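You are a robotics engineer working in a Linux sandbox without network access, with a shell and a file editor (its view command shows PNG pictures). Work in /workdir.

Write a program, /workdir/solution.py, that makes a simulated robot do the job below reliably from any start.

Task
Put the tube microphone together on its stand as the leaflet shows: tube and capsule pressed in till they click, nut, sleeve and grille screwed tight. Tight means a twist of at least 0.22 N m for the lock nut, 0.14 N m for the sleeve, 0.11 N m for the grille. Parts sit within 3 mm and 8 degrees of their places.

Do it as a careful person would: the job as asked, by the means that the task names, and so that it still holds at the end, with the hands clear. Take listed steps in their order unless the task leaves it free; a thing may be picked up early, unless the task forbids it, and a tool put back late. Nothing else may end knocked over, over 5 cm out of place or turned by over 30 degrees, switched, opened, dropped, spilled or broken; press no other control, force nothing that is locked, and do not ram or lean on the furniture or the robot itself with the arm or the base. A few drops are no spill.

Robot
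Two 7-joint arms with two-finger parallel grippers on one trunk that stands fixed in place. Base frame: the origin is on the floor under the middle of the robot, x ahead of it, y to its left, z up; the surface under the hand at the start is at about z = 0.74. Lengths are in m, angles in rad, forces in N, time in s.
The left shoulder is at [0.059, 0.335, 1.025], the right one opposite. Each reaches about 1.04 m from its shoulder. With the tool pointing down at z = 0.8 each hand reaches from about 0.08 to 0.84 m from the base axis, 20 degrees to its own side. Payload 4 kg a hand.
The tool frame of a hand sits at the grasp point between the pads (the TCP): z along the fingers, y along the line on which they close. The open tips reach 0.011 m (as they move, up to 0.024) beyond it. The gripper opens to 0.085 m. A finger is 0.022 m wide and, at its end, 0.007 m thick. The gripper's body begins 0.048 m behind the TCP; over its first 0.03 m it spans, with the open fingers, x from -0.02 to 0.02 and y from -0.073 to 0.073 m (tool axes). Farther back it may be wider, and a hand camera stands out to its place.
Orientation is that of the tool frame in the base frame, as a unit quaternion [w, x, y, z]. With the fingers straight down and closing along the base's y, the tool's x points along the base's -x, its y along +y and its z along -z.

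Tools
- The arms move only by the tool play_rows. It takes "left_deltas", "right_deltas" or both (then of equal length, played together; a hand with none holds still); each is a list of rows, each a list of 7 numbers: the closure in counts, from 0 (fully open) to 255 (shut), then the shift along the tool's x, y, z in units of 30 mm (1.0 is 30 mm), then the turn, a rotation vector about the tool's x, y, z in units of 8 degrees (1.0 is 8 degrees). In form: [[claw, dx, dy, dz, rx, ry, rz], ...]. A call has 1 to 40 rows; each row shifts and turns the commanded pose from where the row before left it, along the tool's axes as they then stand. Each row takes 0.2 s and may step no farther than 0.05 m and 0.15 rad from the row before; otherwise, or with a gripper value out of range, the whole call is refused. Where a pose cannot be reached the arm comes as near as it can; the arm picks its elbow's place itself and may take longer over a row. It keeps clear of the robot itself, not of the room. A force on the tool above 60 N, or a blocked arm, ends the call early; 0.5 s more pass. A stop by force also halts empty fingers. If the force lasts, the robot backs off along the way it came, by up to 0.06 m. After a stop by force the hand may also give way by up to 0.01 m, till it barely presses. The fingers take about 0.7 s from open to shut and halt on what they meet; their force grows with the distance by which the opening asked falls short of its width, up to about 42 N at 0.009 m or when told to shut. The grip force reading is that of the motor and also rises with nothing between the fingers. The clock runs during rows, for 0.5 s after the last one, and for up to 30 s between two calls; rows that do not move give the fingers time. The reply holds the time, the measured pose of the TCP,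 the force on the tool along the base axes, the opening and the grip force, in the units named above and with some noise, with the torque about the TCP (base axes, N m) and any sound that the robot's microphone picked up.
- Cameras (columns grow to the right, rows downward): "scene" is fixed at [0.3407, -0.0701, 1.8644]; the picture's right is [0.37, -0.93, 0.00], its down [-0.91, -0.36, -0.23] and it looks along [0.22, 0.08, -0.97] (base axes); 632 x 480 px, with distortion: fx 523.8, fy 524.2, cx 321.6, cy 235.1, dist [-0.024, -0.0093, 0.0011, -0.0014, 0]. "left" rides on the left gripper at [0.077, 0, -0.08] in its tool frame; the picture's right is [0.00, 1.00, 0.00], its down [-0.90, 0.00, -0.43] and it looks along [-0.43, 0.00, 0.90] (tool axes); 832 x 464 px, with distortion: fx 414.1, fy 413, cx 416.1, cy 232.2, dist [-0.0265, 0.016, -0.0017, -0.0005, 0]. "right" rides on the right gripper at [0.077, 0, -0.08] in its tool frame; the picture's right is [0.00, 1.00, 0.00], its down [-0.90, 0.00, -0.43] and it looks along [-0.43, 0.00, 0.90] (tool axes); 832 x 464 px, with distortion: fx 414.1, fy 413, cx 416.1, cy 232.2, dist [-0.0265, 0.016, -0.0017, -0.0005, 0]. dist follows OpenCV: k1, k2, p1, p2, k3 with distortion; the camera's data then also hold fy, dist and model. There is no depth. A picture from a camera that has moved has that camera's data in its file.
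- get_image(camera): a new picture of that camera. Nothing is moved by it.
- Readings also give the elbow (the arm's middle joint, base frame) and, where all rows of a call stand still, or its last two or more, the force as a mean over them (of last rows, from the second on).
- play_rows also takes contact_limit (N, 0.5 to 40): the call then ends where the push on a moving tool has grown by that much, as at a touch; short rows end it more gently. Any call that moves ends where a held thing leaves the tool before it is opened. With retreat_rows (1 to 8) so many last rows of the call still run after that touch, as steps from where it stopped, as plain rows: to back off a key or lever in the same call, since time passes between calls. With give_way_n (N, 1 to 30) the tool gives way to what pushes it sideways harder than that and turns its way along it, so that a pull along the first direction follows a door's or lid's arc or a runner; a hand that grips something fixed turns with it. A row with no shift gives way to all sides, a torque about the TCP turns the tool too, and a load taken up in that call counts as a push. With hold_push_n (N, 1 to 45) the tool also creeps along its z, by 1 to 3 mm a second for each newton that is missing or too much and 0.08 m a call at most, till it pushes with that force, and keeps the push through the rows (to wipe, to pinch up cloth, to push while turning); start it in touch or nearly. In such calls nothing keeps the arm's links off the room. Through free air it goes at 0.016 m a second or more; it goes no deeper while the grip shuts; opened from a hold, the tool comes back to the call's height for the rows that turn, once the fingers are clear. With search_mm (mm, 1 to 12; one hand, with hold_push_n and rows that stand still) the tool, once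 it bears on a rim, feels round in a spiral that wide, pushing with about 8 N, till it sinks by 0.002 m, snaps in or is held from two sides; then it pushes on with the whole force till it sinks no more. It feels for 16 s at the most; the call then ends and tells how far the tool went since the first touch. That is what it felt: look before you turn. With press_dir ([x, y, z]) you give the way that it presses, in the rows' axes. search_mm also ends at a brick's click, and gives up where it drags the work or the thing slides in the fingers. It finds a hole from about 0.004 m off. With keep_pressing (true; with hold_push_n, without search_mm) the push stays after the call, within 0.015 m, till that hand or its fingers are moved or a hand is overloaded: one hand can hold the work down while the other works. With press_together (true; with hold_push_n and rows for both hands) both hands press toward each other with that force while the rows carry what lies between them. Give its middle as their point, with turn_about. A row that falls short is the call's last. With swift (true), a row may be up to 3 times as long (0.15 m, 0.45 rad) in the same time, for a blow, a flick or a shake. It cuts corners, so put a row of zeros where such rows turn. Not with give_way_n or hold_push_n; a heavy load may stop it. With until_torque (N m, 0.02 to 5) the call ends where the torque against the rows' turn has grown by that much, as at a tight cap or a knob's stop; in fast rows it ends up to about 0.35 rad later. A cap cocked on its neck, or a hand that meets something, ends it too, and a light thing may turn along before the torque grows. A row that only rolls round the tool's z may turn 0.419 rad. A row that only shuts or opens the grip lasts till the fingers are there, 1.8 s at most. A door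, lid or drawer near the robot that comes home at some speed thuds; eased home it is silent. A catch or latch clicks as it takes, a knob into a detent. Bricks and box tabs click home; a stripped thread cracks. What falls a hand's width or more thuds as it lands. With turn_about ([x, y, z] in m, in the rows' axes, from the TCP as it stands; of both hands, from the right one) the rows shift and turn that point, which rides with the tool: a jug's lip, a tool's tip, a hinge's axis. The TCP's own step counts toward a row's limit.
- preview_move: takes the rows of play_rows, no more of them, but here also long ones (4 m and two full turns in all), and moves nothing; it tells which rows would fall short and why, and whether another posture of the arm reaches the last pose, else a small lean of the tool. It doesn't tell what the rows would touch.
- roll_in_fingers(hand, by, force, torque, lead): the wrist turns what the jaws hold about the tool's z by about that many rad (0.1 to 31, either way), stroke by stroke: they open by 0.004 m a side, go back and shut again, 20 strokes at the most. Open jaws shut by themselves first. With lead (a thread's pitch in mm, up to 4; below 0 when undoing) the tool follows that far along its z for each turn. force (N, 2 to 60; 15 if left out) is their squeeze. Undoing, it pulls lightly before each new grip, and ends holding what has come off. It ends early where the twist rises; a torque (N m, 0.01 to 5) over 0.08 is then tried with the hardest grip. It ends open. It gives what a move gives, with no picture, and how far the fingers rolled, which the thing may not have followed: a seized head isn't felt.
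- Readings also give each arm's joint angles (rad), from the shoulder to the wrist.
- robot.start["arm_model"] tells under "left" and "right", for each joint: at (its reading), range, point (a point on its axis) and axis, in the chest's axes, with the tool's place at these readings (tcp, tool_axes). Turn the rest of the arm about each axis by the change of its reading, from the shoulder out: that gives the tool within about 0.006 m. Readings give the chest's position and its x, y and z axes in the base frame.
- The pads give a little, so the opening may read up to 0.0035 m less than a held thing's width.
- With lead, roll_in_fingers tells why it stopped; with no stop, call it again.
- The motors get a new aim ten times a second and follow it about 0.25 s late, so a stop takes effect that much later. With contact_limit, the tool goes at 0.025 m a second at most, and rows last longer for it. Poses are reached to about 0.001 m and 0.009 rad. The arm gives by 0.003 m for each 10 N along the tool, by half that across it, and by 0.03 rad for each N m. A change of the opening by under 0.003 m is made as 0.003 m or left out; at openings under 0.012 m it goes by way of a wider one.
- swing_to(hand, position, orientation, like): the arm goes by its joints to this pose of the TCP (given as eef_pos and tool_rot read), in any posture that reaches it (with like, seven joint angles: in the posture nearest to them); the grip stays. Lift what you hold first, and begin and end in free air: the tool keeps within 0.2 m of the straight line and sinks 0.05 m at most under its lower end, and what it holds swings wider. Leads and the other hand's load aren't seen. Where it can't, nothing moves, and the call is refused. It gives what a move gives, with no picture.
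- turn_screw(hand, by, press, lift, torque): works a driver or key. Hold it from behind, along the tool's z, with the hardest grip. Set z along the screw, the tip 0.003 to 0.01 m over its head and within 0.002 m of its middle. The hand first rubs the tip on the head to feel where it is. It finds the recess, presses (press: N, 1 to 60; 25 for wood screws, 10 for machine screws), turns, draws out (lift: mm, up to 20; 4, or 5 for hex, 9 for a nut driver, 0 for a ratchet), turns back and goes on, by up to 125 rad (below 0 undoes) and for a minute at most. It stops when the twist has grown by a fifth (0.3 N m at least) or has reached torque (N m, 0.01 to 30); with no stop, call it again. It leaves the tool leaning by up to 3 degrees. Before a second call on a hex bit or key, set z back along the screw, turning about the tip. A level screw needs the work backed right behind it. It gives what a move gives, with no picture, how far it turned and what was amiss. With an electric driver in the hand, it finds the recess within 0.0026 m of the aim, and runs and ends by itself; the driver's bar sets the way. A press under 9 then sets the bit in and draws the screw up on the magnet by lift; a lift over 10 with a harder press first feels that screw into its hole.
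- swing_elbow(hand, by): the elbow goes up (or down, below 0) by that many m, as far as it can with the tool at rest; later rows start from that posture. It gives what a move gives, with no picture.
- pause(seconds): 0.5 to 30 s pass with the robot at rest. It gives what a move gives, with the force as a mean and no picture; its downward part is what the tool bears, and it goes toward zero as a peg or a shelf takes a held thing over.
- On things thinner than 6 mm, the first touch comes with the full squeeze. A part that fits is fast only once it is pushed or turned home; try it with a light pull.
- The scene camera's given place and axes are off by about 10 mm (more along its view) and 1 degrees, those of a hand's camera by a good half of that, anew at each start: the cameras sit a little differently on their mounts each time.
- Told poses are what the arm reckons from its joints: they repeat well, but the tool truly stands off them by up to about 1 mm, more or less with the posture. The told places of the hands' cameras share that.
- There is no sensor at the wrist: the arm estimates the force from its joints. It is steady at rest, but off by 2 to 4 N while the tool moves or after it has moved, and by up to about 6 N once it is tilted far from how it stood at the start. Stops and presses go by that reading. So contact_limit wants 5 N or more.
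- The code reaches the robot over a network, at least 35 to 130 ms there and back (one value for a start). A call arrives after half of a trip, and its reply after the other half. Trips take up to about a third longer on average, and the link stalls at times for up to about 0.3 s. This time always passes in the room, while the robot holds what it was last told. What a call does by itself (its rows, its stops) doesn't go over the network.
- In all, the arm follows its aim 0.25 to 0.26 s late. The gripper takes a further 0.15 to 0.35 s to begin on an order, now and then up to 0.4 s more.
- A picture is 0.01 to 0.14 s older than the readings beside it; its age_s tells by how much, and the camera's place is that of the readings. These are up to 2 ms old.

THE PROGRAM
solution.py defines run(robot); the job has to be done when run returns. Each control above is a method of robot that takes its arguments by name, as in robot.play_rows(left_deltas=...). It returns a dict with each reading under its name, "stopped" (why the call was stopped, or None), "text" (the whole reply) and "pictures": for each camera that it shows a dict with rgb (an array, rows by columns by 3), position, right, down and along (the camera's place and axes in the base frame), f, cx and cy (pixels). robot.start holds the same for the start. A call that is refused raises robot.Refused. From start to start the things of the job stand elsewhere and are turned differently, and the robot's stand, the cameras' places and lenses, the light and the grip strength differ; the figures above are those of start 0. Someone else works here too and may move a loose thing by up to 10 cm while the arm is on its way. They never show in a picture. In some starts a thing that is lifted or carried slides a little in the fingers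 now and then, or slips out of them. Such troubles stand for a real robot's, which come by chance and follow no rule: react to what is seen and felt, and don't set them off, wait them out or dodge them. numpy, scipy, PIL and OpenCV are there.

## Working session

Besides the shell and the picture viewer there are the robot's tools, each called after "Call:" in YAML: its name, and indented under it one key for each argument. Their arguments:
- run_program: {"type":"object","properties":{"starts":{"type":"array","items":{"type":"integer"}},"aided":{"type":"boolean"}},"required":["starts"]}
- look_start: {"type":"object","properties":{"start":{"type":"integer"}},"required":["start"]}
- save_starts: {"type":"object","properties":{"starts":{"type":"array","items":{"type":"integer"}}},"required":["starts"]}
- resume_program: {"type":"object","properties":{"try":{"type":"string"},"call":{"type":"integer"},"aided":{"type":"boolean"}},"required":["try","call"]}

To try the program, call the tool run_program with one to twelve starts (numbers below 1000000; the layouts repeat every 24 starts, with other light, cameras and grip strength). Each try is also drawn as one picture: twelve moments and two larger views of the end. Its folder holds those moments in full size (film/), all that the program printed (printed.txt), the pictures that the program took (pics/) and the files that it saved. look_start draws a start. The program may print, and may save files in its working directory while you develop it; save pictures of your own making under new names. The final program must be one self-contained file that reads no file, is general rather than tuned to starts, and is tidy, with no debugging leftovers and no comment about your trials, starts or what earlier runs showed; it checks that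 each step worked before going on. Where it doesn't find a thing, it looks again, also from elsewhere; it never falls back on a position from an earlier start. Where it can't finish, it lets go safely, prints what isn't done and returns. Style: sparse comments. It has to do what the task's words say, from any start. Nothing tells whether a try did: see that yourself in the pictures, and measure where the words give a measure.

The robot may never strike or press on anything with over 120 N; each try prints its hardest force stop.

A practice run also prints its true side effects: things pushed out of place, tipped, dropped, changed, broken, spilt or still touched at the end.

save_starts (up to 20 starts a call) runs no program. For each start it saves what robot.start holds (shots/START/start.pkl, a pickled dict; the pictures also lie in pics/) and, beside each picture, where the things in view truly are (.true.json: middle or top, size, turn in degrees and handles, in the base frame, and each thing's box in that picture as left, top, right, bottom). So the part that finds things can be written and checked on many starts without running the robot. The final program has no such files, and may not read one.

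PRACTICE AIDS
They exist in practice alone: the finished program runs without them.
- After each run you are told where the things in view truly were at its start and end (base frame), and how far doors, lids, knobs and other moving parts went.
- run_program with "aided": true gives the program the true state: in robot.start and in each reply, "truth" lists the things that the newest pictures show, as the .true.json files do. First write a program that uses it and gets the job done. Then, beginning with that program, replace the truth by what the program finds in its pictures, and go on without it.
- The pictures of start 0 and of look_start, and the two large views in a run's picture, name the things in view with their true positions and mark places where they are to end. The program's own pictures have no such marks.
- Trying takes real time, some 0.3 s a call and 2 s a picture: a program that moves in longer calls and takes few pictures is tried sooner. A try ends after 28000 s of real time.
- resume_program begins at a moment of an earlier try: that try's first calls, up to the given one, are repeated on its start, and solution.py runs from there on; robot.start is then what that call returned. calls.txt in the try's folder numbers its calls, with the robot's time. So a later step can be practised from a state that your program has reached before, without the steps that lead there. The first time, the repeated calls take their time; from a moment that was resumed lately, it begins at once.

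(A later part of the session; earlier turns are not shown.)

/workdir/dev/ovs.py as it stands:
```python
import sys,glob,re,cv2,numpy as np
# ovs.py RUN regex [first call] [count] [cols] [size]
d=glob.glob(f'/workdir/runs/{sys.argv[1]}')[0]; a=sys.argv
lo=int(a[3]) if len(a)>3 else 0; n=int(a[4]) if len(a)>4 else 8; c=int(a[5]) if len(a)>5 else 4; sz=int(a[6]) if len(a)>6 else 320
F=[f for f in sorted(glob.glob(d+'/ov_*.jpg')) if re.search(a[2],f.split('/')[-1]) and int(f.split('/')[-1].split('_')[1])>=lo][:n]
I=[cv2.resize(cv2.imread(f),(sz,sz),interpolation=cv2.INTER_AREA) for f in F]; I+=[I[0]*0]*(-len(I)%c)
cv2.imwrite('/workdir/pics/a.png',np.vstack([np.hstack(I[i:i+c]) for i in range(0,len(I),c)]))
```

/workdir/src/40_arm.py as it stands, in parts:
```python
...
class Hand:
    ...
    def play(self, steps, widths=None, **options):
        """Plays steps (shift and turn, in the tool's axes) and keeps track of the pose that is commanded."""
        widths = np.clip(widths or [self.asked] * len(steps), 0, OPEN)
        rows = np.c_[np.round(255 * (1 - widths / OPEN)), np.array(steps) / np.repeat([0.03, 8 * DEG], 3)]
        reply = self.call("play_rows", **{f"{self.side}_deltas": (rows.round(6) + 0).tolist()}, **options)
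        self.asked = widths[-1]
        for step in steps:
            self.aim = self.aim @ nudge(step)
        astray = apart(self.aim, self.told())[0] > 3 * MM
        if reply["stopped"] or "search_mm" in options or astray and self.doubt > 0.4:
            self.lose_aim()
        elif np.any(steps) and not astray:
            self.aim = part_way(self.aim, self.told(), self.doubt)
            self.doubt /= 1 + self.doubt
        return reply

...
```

```bash
cd /workdir; grep -E "^  (==|RECOVER|stroke|seated|lowered|plan|tube way)" runs/023_start0/log.txt | sed -E 's/ +/ /g; s/z=\[[^]]*\] //' | awk '/stroke/{printf "%s/%s ", $(NF-1), $NF; s=1; next} {if(s)print ""; s=0; print}' | cut -c1-420 | head -120
```

```text
 == ring real 133s
 plan ring 0.8 left (-10, 0) direct open 52 0s
 plan ring 0.3 left (-10, 0) direct open 52 0s
 RECOVER the fingers did not shut on it
 == ring real 146s
 plan ring 1.0 left (10, 0) direct open 52 0s
 plan ring 0.3 left (10, 0) direct open 52 0s
 lowered ring -1.7
 seated ring [0.5 0.5 0.4] hx=0.0 sup 0.53 col 0.94 1 False
 == mount real 176s
 plan mount 0.5 left (10, 0) direct open 77 0s
 plan mount -0.0 left (10, 0) direct open 77 0s
 lowered mount 0.9
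 seated mount [-0.1 -0.5 0.9] hx=0.2 sup 0.29 col 0.95 1 False
 == nut real 220s
 plan nut 0.9 left (10, 0) direct open 52 1s
 plan nut 0.4 left (10, 0) direct open 52 0s
 lowered nut 7.4
 seated nut [0.1 0.2 8.2] hx=-0.0 sup 0.38 col 0.95 1 False
4.89/0.04 4.88/0.05 4.89/0.04 4.88/0.02 4.89/0.02 4.89/0.03 4.89/-0.01 4.29/0.26 0.39/0.23 0.14/-0.26 0.89/-0.33 3.07/0.23 4.88/0.31 0.39/0.38 
 seated nut [-0.2 -0.3 0.9] hx=-0.0 sup 0.26 col 0.63 1 False
 == body real 555s
 plan body 1.6 left (35, 0) direct open 70 1s
 plan body 0.8 left (35, 0) direct open 70 1s
 lowered body 0.9
 seated body [0.2 0.4 3.3] hx=0.0 sup 0.39 col 0.67 1 False
 seated body [0.1 0.9 0.5] hx=0.0 sup 0.55 col 0.98 2 False
 seated body [0.1 1. 0.5] hx=-0.0 sup 0.55 col 0.98 2 True
 == tube real 599s
 tube way kept
 plan tube 3.0 right (75, 0) direct open 29 1s
 plan tube 1.9 right (75, 0) direct open 29 0s
 lowered tube -0.9
 seated tube [ 0.2 -0.3 -0.8] hx=-0.0 sup 0.76 col 0.88 1 False
 == sleeve real 668s
 plan sleeve 0.5 right (75, 0) direct open 70 0s
 plan sleeve -0.1 right (75, 0) direct open 70 0s
 lowered sleeve 4.2
 seated sleeve [-0. -0.3 3.8] hx=0.1 sup 0.62 col 0.89 1 False
1.92/0.11 1.92/-0.02 1.92/-0.06 1.91/-0.05 1.92/-0.12 1.92/0.04 1.93/-0.04 1.92/0.03 1.92/-0.03 1.92/0.16 0.44/-0.06 -0.01/-0.08 1.79/0.1 1.92/-0.12 1.92/0.09 1.92/0.06 1.92/0.08 1.93/0.07 1.92/0.11 1.92/-0.01 1.91/0.02 1.92/0.07 
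 RECOVER it does not get tight
 == sleeve real 1154s
 seated sleeve [-0.2 0.2 0.1] hx=-0.0 sup 0.59 col 0.88 2 False
 seated sleeve [-0.3 0.2 0.1] hx=-0.0 sup 0.60 col 0.88 2 True
1.92/0.06 1.92/-0.04 1.92/-0.01 1.91/0.1 1.92/0.0 1.92/0.23 0.4/0.3 
 seated sleeve [-0.5 0.6 -0.1] hx=-0.0 sup 0.45 col 0.93 1 False
 == capsule real 1321s
 plan capsule 1.3 left (75, 0) direct open 38 0s
 plan capsule 0.7 left (75, 0) direct open 38 0s
 lowered capsule -0.6
 seated capsule [ 0.2 -0.1 -1.2] hx=-0.0 sup 0.40 col 0.94 1 False
 == grille real 1363s
 plan grille 0.5 left (75, 0) direct open 70 0s
 plan grille -0.0 left (75, 0) direct open 70 0s
 lowered grille 3.1
 seated grille [ 0.3 -0.1 3.1] hx=0.1 sup 0.47 col 0.81 1 False
2.27/0.08 2.27/-0.03 2.27/0.12 2.27/-0.05 2.27/0.01 2.27/0.04 2.27/0.12 2.27/-0.08 1.5/0.05 0.0/0.03 1.79/-0.14 2.27/0.06 1.93/-0.02 0.48/-0.06 2.26/-0.09 2.26/0.11 0.41/0.05 2.26/-0.05 2.26/0.18 0.4/0.08 2.26/0.1 
 RECOVER it does not get tight
 == grille real 1835s
 seated grille [-0.3 0.1 -0.2] hx=0.0 sup 0.53 col 0.89 2 False
 seated grille [-0.3 0.2 -0.2] hx=-0.0 sup 0.54 col 0.87 2 True
2.27/0.14 2.27/0.04 2.27/0.08 2.27/0.06 2.27/0.06 2.27/-0.03 2.27/0.01 2.26/0.11 1.49/0.06 0.0/0.05 1.79/0.12 2.27/0.07 2.26/-0.07 2.27/0.04 2.27/0.1 2.27/0.04 2.27/0.06 2.27/0.01 2.27/0.22 
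 RECOVER it does not get tight
 == grille real 2302s
 seated grille [ 0.2 -0.1 0.2] hx=-0.0 sup 0.54 col 0.87 2 False
 seated grille [ 0.2 -0.1 0.2] hx=0.1 sup 0.53 col 0.87 2 True
1.92/0.08 1.92/0.11 1.92/-0.04 1.92/0.0 1.92/0.01 1.92/0.01 1.92/0.02 1.92/0.14 1.93/0.05 1.92/0.01 0.45/0.15 0.39/0.06 1.88/0.07 1.92/0.01 1.91/0.09 1.92/0.06 1.92/0.1 0.6/0.06 1.91/0.14 1.92/0.04 1.92/0.03 1.92/0.02 1.91/0.01 
 RECOVER it does not get tight
 == grille real 2812s
 seated grille [ 0.5 -0.3 0.9] hx=-0.1 sup 0.53 col 0.92 2 False
 seated grille [ 0.6 -0.3 0.8] hx=-0.1 sup 0.52 col 0.91 2 True
1.92/0.12 1.92/-0.02 1.92/0.17 0.39/-0.07 1.91/-0.08 1.91/0.2 0.4/-0.09 1.92/-0.09 1.92/-0.04 1.92/0.1 1.91/0.13 1.61/-0.01 0.0/0.16 0.4/0.09 1.92/0.08 1.92/0.04 1.92/0.05 1.91/0.16 0.39/0.1 1.92/-0.08 1.91/-0.02 1.92/0.05 1.92/-0.05 1.91/0.2 0.39/0.03 1.92/0.01 
 RECOVER it does not get tight
 == grille real 3370s
 seated grille [ 0.7 -0.4 1.2] hx=-0.1 sup 0.56 col 0.93 2 False
 seated grille [ 0.8 -0.4 1.2] hx=-0.3 sup 0.56 col 0.94 2 True
1.91/0.18 0.4/0.18 
 seated grille [-0.1 0.2 6.8] hx=-0.0 sup 0.06 col 0.90 NO 1 False
 seated grille [-0.2 0.1 1. ] hx=0.0 sup 0.50 col 0.89 2 False
 seated grille [-0.2 0.1 1.1] hx=0.1 sup 0.51 col 0.88 2 True
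 == filter real 3434s
 plan filter 0.9 left (75, 0) direct open 36 1s
 plan filter 0.1 left (75, 0) direct open 36 0s
 lowered filter 15.8
 seated filter [-0.2 0.2 4.7] hx=-0.1 sup 0.35 col 0.91 1 False
 seated filter [-0.9 -0.2 3.9] hx=0.4 sup 0.29 col 0.94 2 False
 seated filter [-0.8 -0. 4.2] hx=0.6 sup 0.42 col 0.95 2 True
 RECOVER it is not on its seat
 == filter real 3498s
 plan filter 0.9 left (75, 0) direct open 36 1s
 plan filter -0.3 left (75, 0) direct open 36 0s
 lowered filter 15.8
 seated filter [0.1 0. 4.9] hx=1.2 sup 0.34 col 0.90 1 False
 seated filter [ 0.4 -0.5 4.5] hx=0.3 sup 0.26 col 0.95 2 False
 seated filter [ 1.2 -0.5 4. ] hx=0.5 sup 0.25 col 0.95 2 True
 RECOVER it is not on its seat
 == filter real 3553s
 plan filter 0.9 left (75, 0) direct open 36 1s
 plan filter -0.3 left (75, 0) direct open 36 0s
 lowered filter 15.1
 seated filter [ 0. -0. 5.7] hx=-0.4 sup 0.30 col 0.90 1 False
 seated filter [ 0.8 -0.7 5. ] hx=0.3 sup 0.27 col 0.94 2 False
 seated filter [ 1.5 -0.3 4.9] hx=0.2 sup 0.29 col 0.94 2 True
 RECOVER it is not on its seat
 == filter real 3608s
 plan filter 0.9 left (75, 0) direct open 36 1s
 plan filter -0.3 left (75, 0) direct open 36 0s
 RECOVER the hand cannot bring it to its seat
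 == filter real 3863s
 RECOVER the hand cannot bring it to its seat
 == filter real 3866s
 RECOVER the hand cannot bring it to its seat
 == filter real 3868s
 RECOVER the hand cannot bring it to its seat
 == filter real 3870s
 RECOVER the hand cannot bring it to its seat
 == filter real 3872s
 RECOVER the hand cannot bring it to its seat
 RECOVER None
```

```bash
cd /workdir && L=runs/023_start0/log.txt; short(){ sed -E 's/ press_dir=\[[^]]*\]//; s/play_rows //; s/ +/ /g; s/; the commanded.*//; s/\| \[.stopped in row/STOP/' | cut -c1-215; }; grep -B4 -m1 "RECOVER the fingers" $L | short; echo; grep -A26 -m1 -E "stroke 0 .* -> 4.89 -0.01" $L | grep -v "^#.* 1 rows.*contact" | short; echo; grep -A24 -m1 "real 3608s" $L | tail -16| short
```

```text
 spot ring [587.7 285. 740.5] z=[-0. -0. 1.] hx=0.0 moved [-0.2 0.2 0.1] 0.0 sup 0.56 col 0.96 [0.56]
#39 4 rows claw 99 sum [ 0. 0.01 1.33 0. -0. 0. ] contact_limit=8 t=156.1 pos=[0.5848, 0.2847, 0.7687] F=[-0.1, 0.5, 1.1] T=[0.1, -0.07, 0.02] w=0.0525 g=0.0
#40 1 rows claw 183 sum [0. 0. 0. 0. 0. 0.] t=158.3 pos=[0.5847, 0.2845, 0.7683] F=[0.2, 0.5, 2.0] T=[-0.01, 0.02, -0.05] w=0.0187 g=17.5 STOP 1 (left hand): the held thing left the tool
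#41 1 rows claw 99 sum [0. 0. 0. 0. 0. 0.] t=159.5 pos=[0.5847, 0.2845, 0.7683] F=[-0.2, 0.5, 1.2] T=[0.0, 0.01, -0.06] w=0.0525 g=0.0
 RECOVER the fingers did not shut on it

 stroke 0 [9.18 4. ] -> 4.89 -0.01
#150 23 rows claw 207 sum [ 0. 0. 0. 0. 0. 30.75] hold_push_n=4 until_torque=0.6 t=433.1 pos=[0.6689, -0.0261, 0.8146] F=[-1.7, -0.1, 2.6] T=[-0.22, 0.01, 0.14] w=0.0276 g=42.2
#151 1 rows claw 135 sum [0. 0. 0. 0. 0. 0.] t=434.5 pos=[0.6688, -0.0262, 0.8145] F=[0.0, 0.3, -0.7] T=[-0.14, 0.19, -0.12] w=0.0395 g=0.1
#152 12 rows claw 135 sum [ 0.02 -0.01 -0.08 -0.03 -0.03 -30.71] t=439.4 pos=[0.6688, -0.0273, 0.814] F=[1.3, 0.3, -1.5] T=[-0.1, 0.31, 0.04] w=0.0395 g=0.0
 stroke 0 [4.29 4. ] -> 4.29 0.26
#155 13 rows claw 207 sum [0. 0. 0. 0. 0. 2.86] hold_push_n=4 until_torque=0.6 t=446.1 pos=[0.6702, -0.0279, 0.8152] F=[-1.1, -1.9, 4.8] T=[-0.21, 0.46, 0.09] w=0.0281 g=42.2
#156 1 rows claw 135 sum [0. 0. 0. 0. 0. 0.] t=447.7 pos=[0.6702, -0.0279, 0.8151] F=[0.3, 0.0, -1.0] T=[-0.05, 0.22, -0.14] w=0.04 g=0.1
#157 2 rows claw 135 sum [ 0.06 -0. -0.06 -0.02 -0.05 -2.82] t=449.0 pos=[0.668, -0.0256, 0.8131] F=[0.4, 0.7, -0.5] T=[-0.36, 0.1, 0.07] w=0.04 g=0.0
 stroke 0 [0.4 4. ] -> 0.39 0.23
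#159 17 rows claw 207 sum [ 0. 0. 0. 0. 0. 13.52] hold_push_n=4 until_torque=0.6 t=453.0 pos=[0.6695, -0.0272, 0.8171] F=[1.3, -0.2, 0.2] T=[-0.16, 0.29, -0.38] w=0.0276 g=42.2 STOP 7 (right hand): the torque grew b
#160 1 rows claw 135 sum [0. 0. 0. 0. 0. 0.] t=454.2 pos=[0.6695, -0.0272, 0.8171] F=[1.7, 0.0, -0.2] T=[-0.11, 0.3, -0.12] w=0.0403 g=0.0
#161 2 rows claw 135 sum [ 0.02 0. 0.01 -0.02 0.02 -1.01] t=455.2 pos=[0.6693, -0.0262, 0.817] F=[0.6, -0.2, -1.6] T=[-0.23, 0.14, -0.07] w=0.0403 g=0.1
 stroke 0 [1.89 4. ] -> 0.14 -0.26
#162 18 rows claw 207 sum [ 0. 0. 0. 0. 0. 15.67] hold_push_n=4 until_torque=0.6 t=460.6 pos=[0.6691, -0.0268, 0.8146] F=[1.1, 0.2, 0.1] T=[0.16, 0.22, -0.34] w=0.0276 g=41.5 STOP 10 (right hand): the torque grew by
#163 1 rows claw 135 sum [0. 0. 0. 0. 0. 0.] t=461.6 pos=[0.6691, -0.0268, 0.8146] F=[1.3, -0.6, 0.2] T=[0.14, 0.27, -0.01] w=0.04 g=0.0
#164 4 rows claw 135 sum [ 0. -0. -0.08 -0. 0.02 -6.39] t=463.2 pos=[0.6692, -0.0276, 0.8169] F=[0.3, -0.6, -0.8] T=[-0.02, 0.08, 0.1] w=0.04 g=0.1
 stroke 0 [2.19 4. ] -> 0.89 -0.33
#166 20 rows claw 207 sum [ 0. 0. 0. 0. 0. 22.06] hold_push_n=4 until_torque=0.6 t=476.1 pos=[0.6691, -0.0268, 0.8114] F=[-2.9, -1.9, 5.3] T=[0.07, 0.33, -0.03] w=0.0281 g=41.4
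#167 1 rows claw 135 sum [0. 0. 0. 0. 0. 0.] t=477.8 pos=[0.6691, -0.0268, 0.8114] F=[0.3, -0.2, -1.8] T=[-0.03, 0.18, -0.26] w=0.0395 g=0.0
#168 9 rows claw 135 sum [ -0. -0. -0.18 -0.03 -0.01 -22.01] t=481.6 pos=[0.6689, -0.027, 0.8116] F=[0.7, -0.8, -1.0] T=[-0.03, 0.28, 0.01] w=0.0395 g=0.0
 stroke 0 [3.08 4. ] -> 3.07 0.23

#1086 2 rows claw 147 sum [ 0.03 0.02 1.3 -0. -0.04 0.09] contact_limit=10 t=3010.4 pos=[0.6829, 0.1415, 0.87] F=[-1.9, 3.8, 0.2] T=[0.15, -0.15, 0.17] w=0.0364 g=0.2
#1087 get_image left
 spot filter [701.1 92.4 762.8] z=[-0.007 -0.003 1. ] hx=-103.2 moved [0.1 0.1 0.2] 0.2 sup 0.31 col 0.90 [0.31]
#1088 5 rows claw 147 sum [ 0.01 0. 1.34 0.01 -0.01 0.01] contact_limit=8 t=3012.8 pos=[0.6956, 0.1043, 0.8597] F=[-2.7, 4.4, -0.3] T=[0.0, -0.12, 0.27] w=0.0364 g=0.1
#1089 1 rows claw 255 sum [0. 0. 0. 0. 0. 0.] t=3014.2 pos=[0.6958, 0.1046, 0.8602] F=[-3.2, 4.3, 0.3] T=[-0.05, -0.11, 0.35] w=0.0125 g=41.8
#1090 7 rows claw 255 sum [ 1.61 -0. -0.43 -0. 0. -0. ] contact_limit=30 t=3016.8 pos=[0.6956, 0.1047, 0.9104] F=[-2.8, 3.0, -2.3] T=[-0.11, -0.28, 0.33] w=0.0125 g=42.3
#1091 swing_to left t=3018.5 pos=[0.7567, 0.2075, 0.9366] F=[-2.3, 2.6, -1.5] T=[0.01, -0.18, 0.35] w=0.0125 g=41.7
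#1092 get_image left
 base moved [3.1 5.8 0.1] -0.05 sup [0.13 0.16] 
#1093 swing_to left t=3020.6 pos=[0.7002, 0.11, 0.9168] F=[-1.5, 4.5, -0.6] T=[-0.09, -0.16, 0.11] w=0.0125 g=42.2
#1094 get_image left
 base moved [0. 0. 0.] 0.0 sup [0.11 0.05] GONE
#1095 3 rows claw 255 sum [ 1.31 0.01 -0.33 0.02 0.02 0.02] contact_limit=10 t=3023.3 pos=[0.6998, 0.1105, 0.9565] F=[-0.8, 3.1, -1.8] T=[-0.13, -0.17, 0.16] w=0.0125 g=42.0
#1096 swing_to left t=3024.9 pos=[0.6882, 0.1162, 0.9631] F=[-0.4, 3.7, 0.1] T=[0.07, -0.06, 0.1] w=0.0125 g=41.9
#1097 swing_to left t=3027.3 pos=[0.6582, 0.1305, 0.9787] F=[-0.7, 2.0, -0.3] T=[-0.1, -0.13, 0.26] w=0.0125 g=41.3
#1098 get_image left
```

```bash
cd /workdir && L=runs/023_start0/log.txt; short(){ sed -E 's/ press_dir=\[[^]]*\]//; s/play_rows //; s/ +/ /g; s/; the commanded.*//; s/\| \[.stopped in row/STOP/; s/sum \[[^]]*\]//; s/until_torque=0.6//' | cut -c1-190; }; grep -A44 -m1 "real 1154s" $L | tail -28 | short
```

```text
#387 6 rows claw 81  contact_limit=8 t=1070.1 pos=[0.6818, 0.0342, 0.9023] F=[1.1, 2.6, 0.4] T=[-0.28, 0.18, -0.03] w=0.0585 g=0.0
#388 25 rows claw 153  hold_push_n=19  t=1079.3 pos=[0.685, 0.0374, 0.8953] F=[-4.4, 2.7, 19.1] T=[-0.12, 0.05, 0.22] w=0.0455 g=41.7
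#389 1 rows claw 81  t=1080.9 pos=[0.6847, 0.0376, 0.8942] F=[0.0, 1.4, 0.3] T=[-0.06, -0.08, 0.16] w=0.058 g=0.2
#390 15 rows claw 81  t=1084.5 pos=[0.6811, 0.0358, 0.8874] F=[0.4, 1.9, -0.7] T=[-0.15, 0.08, 0.02] w=0.058 g=0.1
 stroke 16 [19.65 19. ] -> 1.92 0.06
#391 1 rows claw 81  contact_limit=10 t=1085.7 pos=[0.6822, 0.0339, 0.9032] F=[0.6, 2.3, -1.1] T=[-0.11, -0.03, -0.06] w=0.058 g=0.2
#392 25 rows claw 153  hold_push_n=19  t=1094.9 pos=[0.6851, 0.0381, 0.9022] F=[-3.7, 1.6, 19.3] T=[0.09, 0.46, 0.13] w=0.0455 g=41.6
#393 1 rows claw 81  t=1096.5 pos=[0.6857, 0.0385, 0.902] F=[0.4, 0.5, 0.7] T=[0.17, 0.0, 0.17] w=0.0585 g=0.0
#394 15 rows claw 81  t=1100.1 pos=[0.6804, 0.0352, 0.8883] F=[0.8, 2.2, -0.4] T=[-0.24, 0.08, 0.0] w=0.0585 g=0.1
 stroke 16 [17.73 19. ] -> 1.92 -0.04
#395 1 rows claw 81  contact_limit=10 t=1101.3 pos=[0.6822, 0.0343, 0.9031] F=[-0.7, 2.5, -1.4] T=[-0.28, -0.27, 0.01] w=0.0585 g=0.1
#396 25 rows claw 153  hold_push_n=19  t=1109.7 pos=[0.6851, 0.0386, 0.8988] F=[-5.0, 2.8, 19.0] T=[-0.17, 0.15, 0.16] w=0.046 g=41.9
#397 1 rows claw 81  t=1111.2 pos=[0.6856, 0.0382, 0.8983] F=[0.3, 0.6, -0.8] T=[0.03, 0.0, 0.17] w=0.058 g=0.0
#398 15 rows claw 81  t=1114.8 pos=[0.6806, 0.0355, 0.8867] F=[0.9, 0.8, -1.3] T=[-0.02, -0.01, 0.03] w=0.058 g=0.0
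 stroke 16 [15.81 19. ] -> 1.92 -0.01
#399 1 rows claw 81  contact_limit=10 t=1116.0 pos=[0.6824, 0.034, 0.9036] F=[-0.1, 1.7, -2.0] T=[-0.17, -0.07, 0.02] w=0.058 g=0.0
#400 25 rows claw 153  hold_push_n=19  t=1124.7 pos=[0.6856, 0.0375, 0.8993] F=[-5.3, 3.0, 19.4] T=[-0.33, 0.27, 0.19] w=0.0452 g=41.7
#401 1 rows claw 81  t=1126.2 pos=[0.6862, 0.0383, 0.8984] F=[0.2, 2.4, 1.2] T=[-0.04, 0.0, 0.09] w=0.058 g=0.1
#402 15 rows claw 81  t=1130.0 pos=[0.6806, 0.0351, 0.8878] F=[-1.6, 1.2, -1.1] T=[-0.05, -0.21, 0.15] w=0.058 g=0.1
 stroke 16 [13.9 19. ] -> 1.91 0.1
#403 1 rows claw 81  contact_limit=10 t=1131.2 pos=[0.6816, 0.0346, 0.9027] F=[0.8, 2.1, -2.5] T=[-0.1, 0.04, -0.02] w=0.058 g=0.1
#404 1 rows claw 81  contact_limit=10 t=1131.9 pos=[0.6823, 0.0339, 0.9028] F=[0.9, 2.3, -1.8] T=[-0.16, -0.05, -0.01] w=0.058 g=0.0
#405 25 rows claw 153  hold_push_n=19  t=1140.9 pos=[0.6853, 0.0379, 0.8998] F=[-3.8, 2.8, 18.9] T=[-0.03, 0.04, 0.11] w=0.046 g=41.7
#406 1 rows claw 81  t=1142.5 pos=[0.6855, 0.0375, 0.8988] F=[-0.6, 2.1, 0.5] T=[-0.17, 0.0, 0.11] w=0.058 g=0.0
#407 15 rows claw 81  t=1146.1 pos=[0.681, 0.0366, 0.8874] F=[0.5, 1.6, 0.0] T=[-0.13, 0.12, 0.0] w=0.058 g=0.0
 stroke 16 [11.99 19. ] -> 1.92 0.0
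#408 1 rows claw 81  contact_limit=10 t=1147.3 pos=[0.682, 0.0338, 0.9033] F=[0.6, 2.9, -1.2] T=[-0.27, -0.05, 0.0] w=0.058 g=0.1
#409 25 rows claw 153  hold_push_n=19  t=1155.5 pos=[0.686, 0.0381, 0.8996] F=[-5.2, 5.0, 18.9] T=[-0.31, -0.01, 0.23] w=0.0455 g=41.7
```

```bash
cd /workdir && grep -v "^    " runs/018*/printed.txt | cut -c1-130 | grep -v "^air"; grep -A40 "^def run" runs/018*/solution.py | tail -42 | cut -c1-220
```

```text
[ 0.333  0.525 -0.091  1.634  0.058  0.983 -0.093] [-3.0543  3.0543] body (35.0, 0.78) sleeve (166.0, 0.818) base (90.0, 0.74) rel
F 10 0.08 body (34.0, 0.78) sleeve (165.0, 0.818) base (90.0, 0.74) rel 131.0
F 10 0.12 body (33.0, 0.78) sleeve (164.0, 0.818) base (90.0, 0.74) rel 131.0
F 10 0.16 body (1.0, 0.78) sleeve (130.0, 0.818) base (90.0, 0.74) rel 129.0
F 15 0.12 body (0.0, 0.78) sleeve (129.0, 0.818) base (90.0, 0.74) rel 129.0
F 15 0.16 body (1.0, 0.78) sleeve (128.0, 0.818) base (90.0, 0.74) rel 127.0
F 15 0.2 body (1.0, 0.78) sleeve (127.0, 0.818) base (90.0, 0.74) rel 126.0
F 20 0.16 body (2.0, 0.78) sleeve (125.0, 0.818) base (90.0, 0.74) rel 123.0
F 20 0.2 body (2.0, 0.78) sleeve (123.0, 0.818) base (90.0, 0.74) rel 121.0
F 20 0.25 body (2.0, 0.78) sleeve (120.0, 0.818) base (90.0, 0.74) rel 118.0
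F 25 0.2 body (1.0, 0.78) sleeve (119.0, 0.818) base (90.0, 0.74) rel 118.0
F 25 0.25 body (1.0, 0.78) sleeve (118.0, 0.818) base (90.0, 0.74) rel 117.0
F 25 0.3 body (-1.0, 0.78) sleeve (117.0, 0.818) base (90.0, 0.74) rel 118.0
F 30 0.3 body (-1.0, 0.78) sleeve (117.0, 0.818) base (90.0, 0.74) rel 118.0
F 30 0.4 body (-24.0, 0.78) sleeve (94.0, 0.818) base (90.0, 0.74) rel 118.0
def run(robot):
    job = begin(robot); hand = job.hands[0]
    say(hand.posture, hand.chain.limits[6], yaws(job))
    def rows(claw, n, rz=0, dz=0): return [[claw, 0, 0, dz, 0, 0, rz / (8 * DEG)]] * n
    def play(r, **k):
        a = hand.call('play_rows', left_deltas=r, **k); say('   ', a['time'], a['left_eef_pos'], a['left_wrist_force'], a['left_wrist_torque'], round(hand.posture[6], 2), extra(a)); return a
    op = 90; home = hand.pose; q = hand.posture
    for t in (0.02, 0.04, 0.07, 0.1, 0.14):
        for sg in (1, -1): say('air', t); play(rows(op, 12, sg * 0.05), until_torque=t)
    for F, t in ((10, .08), (10, .12), (10, .16), (15, .12), (15, .16), (15, .2), (20, .16), (20, .2), (20, .25), (25, .2), (25, .25), (25, .3), (30, .3), (30, .4)):
        hand.swing([home], [q]); hand.call('play_rows', left_deltas=rows(255, 1))
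        play(rows(255, 8) + rows(255, 12, 0.05), hold_push_n=F, until_torque=t)
        say('F', F, t, yaws(job))
        hand.call('play_rows', left_deltas=rows(op, 1))
```

```bash
cd /workdir && short(){ sed -E 's/ press_dir=\[[^]]*\]//; s/play_rows //; s/ +/ /g; s/; the commanded.*//; s/\| \[.stopped in row/STOP/; s/sum \[[^]]*\]//; s/ F=.* w=/ w=/' | cut -c1-150; }; grep -h -E "claw (18[03]) " runs/023_start0/log.txt | head -5 | short; echo; grep -h -E "1 rows claw (180) .*\] t=" runs/022_start*/log.txt | short;  grep -h -A1 -m1 "^#40 " runs/023_start0/log.txt | cut -c130-500; grep -m4 "spot ring" runs/023_start0/log.txt | cut -c1-100; python3 dev/ovs.py 023_start0 "spot_ring|base" 30 4 4 400; cp pics/a.png pics/b.png;  python3 dev/ovs.py 023_start0 "base" 1075 4 4 400; python3 -c "
import cv2,numpy as np
cv2.imwrite('pics/a.png',np.vstack([cv2.imread('pics/b.png'),cv2.imread('pics/a.png')]))"
```

```text
#40 1 rows claw 183  t=158.3 pos=[0.5847, 0.2845, 0.7683] w=0.0187 g=17.5 STOP 1 (left hand): the held thing left the tool
#51 1 rows claw 183  t=173.5 pos=[0.5895, 0.2887, 0.769] w=0.0247 g=4.4
#52 7 rows claw 183  contact_limit=30 t=176.1 pos=[0.5888, 0.2888, 0.819] w=0.0247 g=3.8
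#57 3 rows claw 183  contact_limit=10 t=184.8 pos=[0.6808, 0.0384, 0.8164] w=0.0247 g=4.7
#59 1 rows claw 183  contact_limit=10 t=186.1 pos=[0.6805, 0.0382, 0.8067] w=0.0247 g=3.8

#55 1 rows claw 180  t=196.9 pos=[0.5855, 0.2854, 0.7694] w=0.026 g=2.2
#67 1 rows claw 180  t=218.3 pos=[0.5866, 0.2888, 0.7697] w=0.0255 g=2.6
#79 1 rows claw 180  t=234.9 pos=[0.5865, 0.2909, 0.7701] w=0.0252 g=3.4 STOP 1 (left hand): the held thing left the tool
#91 1 rows claw 180  t=252.6 pos=[0.5857, 0.2812, 0.7709] w=0.026 g=1.6
#101 1 rows claw 180  t=267.4 pos=[0.5859, 0.2764, 0.7715] w=0.0252 g=1.3
#112 1 rows claw 180  t=285.8 pos=[0.5886, 0.2962, 0.7691] w=0.026 g=2.6
#122 1 rows claw 180  t=301.2 pos=[0.5888, 0.2856, 0.7677] w=0.0255 g=3.2
#136 1 rows claw 180  t=326.2 pos=[0.5816, 0.2793, 0.7694] w=0.026 g=2.5
#146 1 rows claw 180  t=347.5 pos=[0.5788, 0.28, 0.7686] w=0.0252 g=0.7
#41 1 rows claw 180  t=158.7 pos=[0.5844, 0.3379, 0.7692] w=0.0288 g=0.0 STOP 1 (left hand): the held thing left the tool
#51 1 rows claw 180  t=171.9 pos=[0.5825, 0.3353, 0.7675] w=0.026 g=2.5
#63 1 rows claw 180  t=187.9 pos=[0.581, 0.3326, 0.7692] w=0.0256 g=3.4
#77 1 rows claw 180  t=205.2 pos=[0.5815, 0.3305, 0.7685] w=0.0256 g=1.0
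#89 1 rows claw 180  t=222.7 pos=[0.5814, 0.3409, 0.7706] w=0.0256 g=2.9
#101 1 rows claw 180  t=238.7 pos=[0.5803, 0.3449, 0.7707] w=0.0248 g=4.4
5] w=0.0187 g=17.5 | ['stopped in row 1 (left hand): the held thing left the tool; the commanded pose is now the measured one'] ['stopped in row 1 (left hand)']
 w=0.0525 g=0.0
  spot ring [587.9 284.7 740.4] z=[-0. -0.  1.] hx=0.0 moved [-0.2 -1.7  0.1] 0.0 sup 0.68 col 0.95 
  spot ring [587.7 285.  740.5] z=[-0. -0.  1.] hx=0.0 moved [-0.2  0.2  0.1] 0.0 sup 0.56 col 0.96 
  spot ring [588.1 285.3 740.7] z=[-0. -0.  1.] hx=0.0 moved [0.4 0.3 0.2] 0.0 sup 0.60 col 0.94 [0.
  spot ring [588.1 285.2 740.9] z=[-0. -0.  1.] hx=0.0 moved [ 0.  -0.1  0.2] 0.0 sup 0.61 col 0.93 
```

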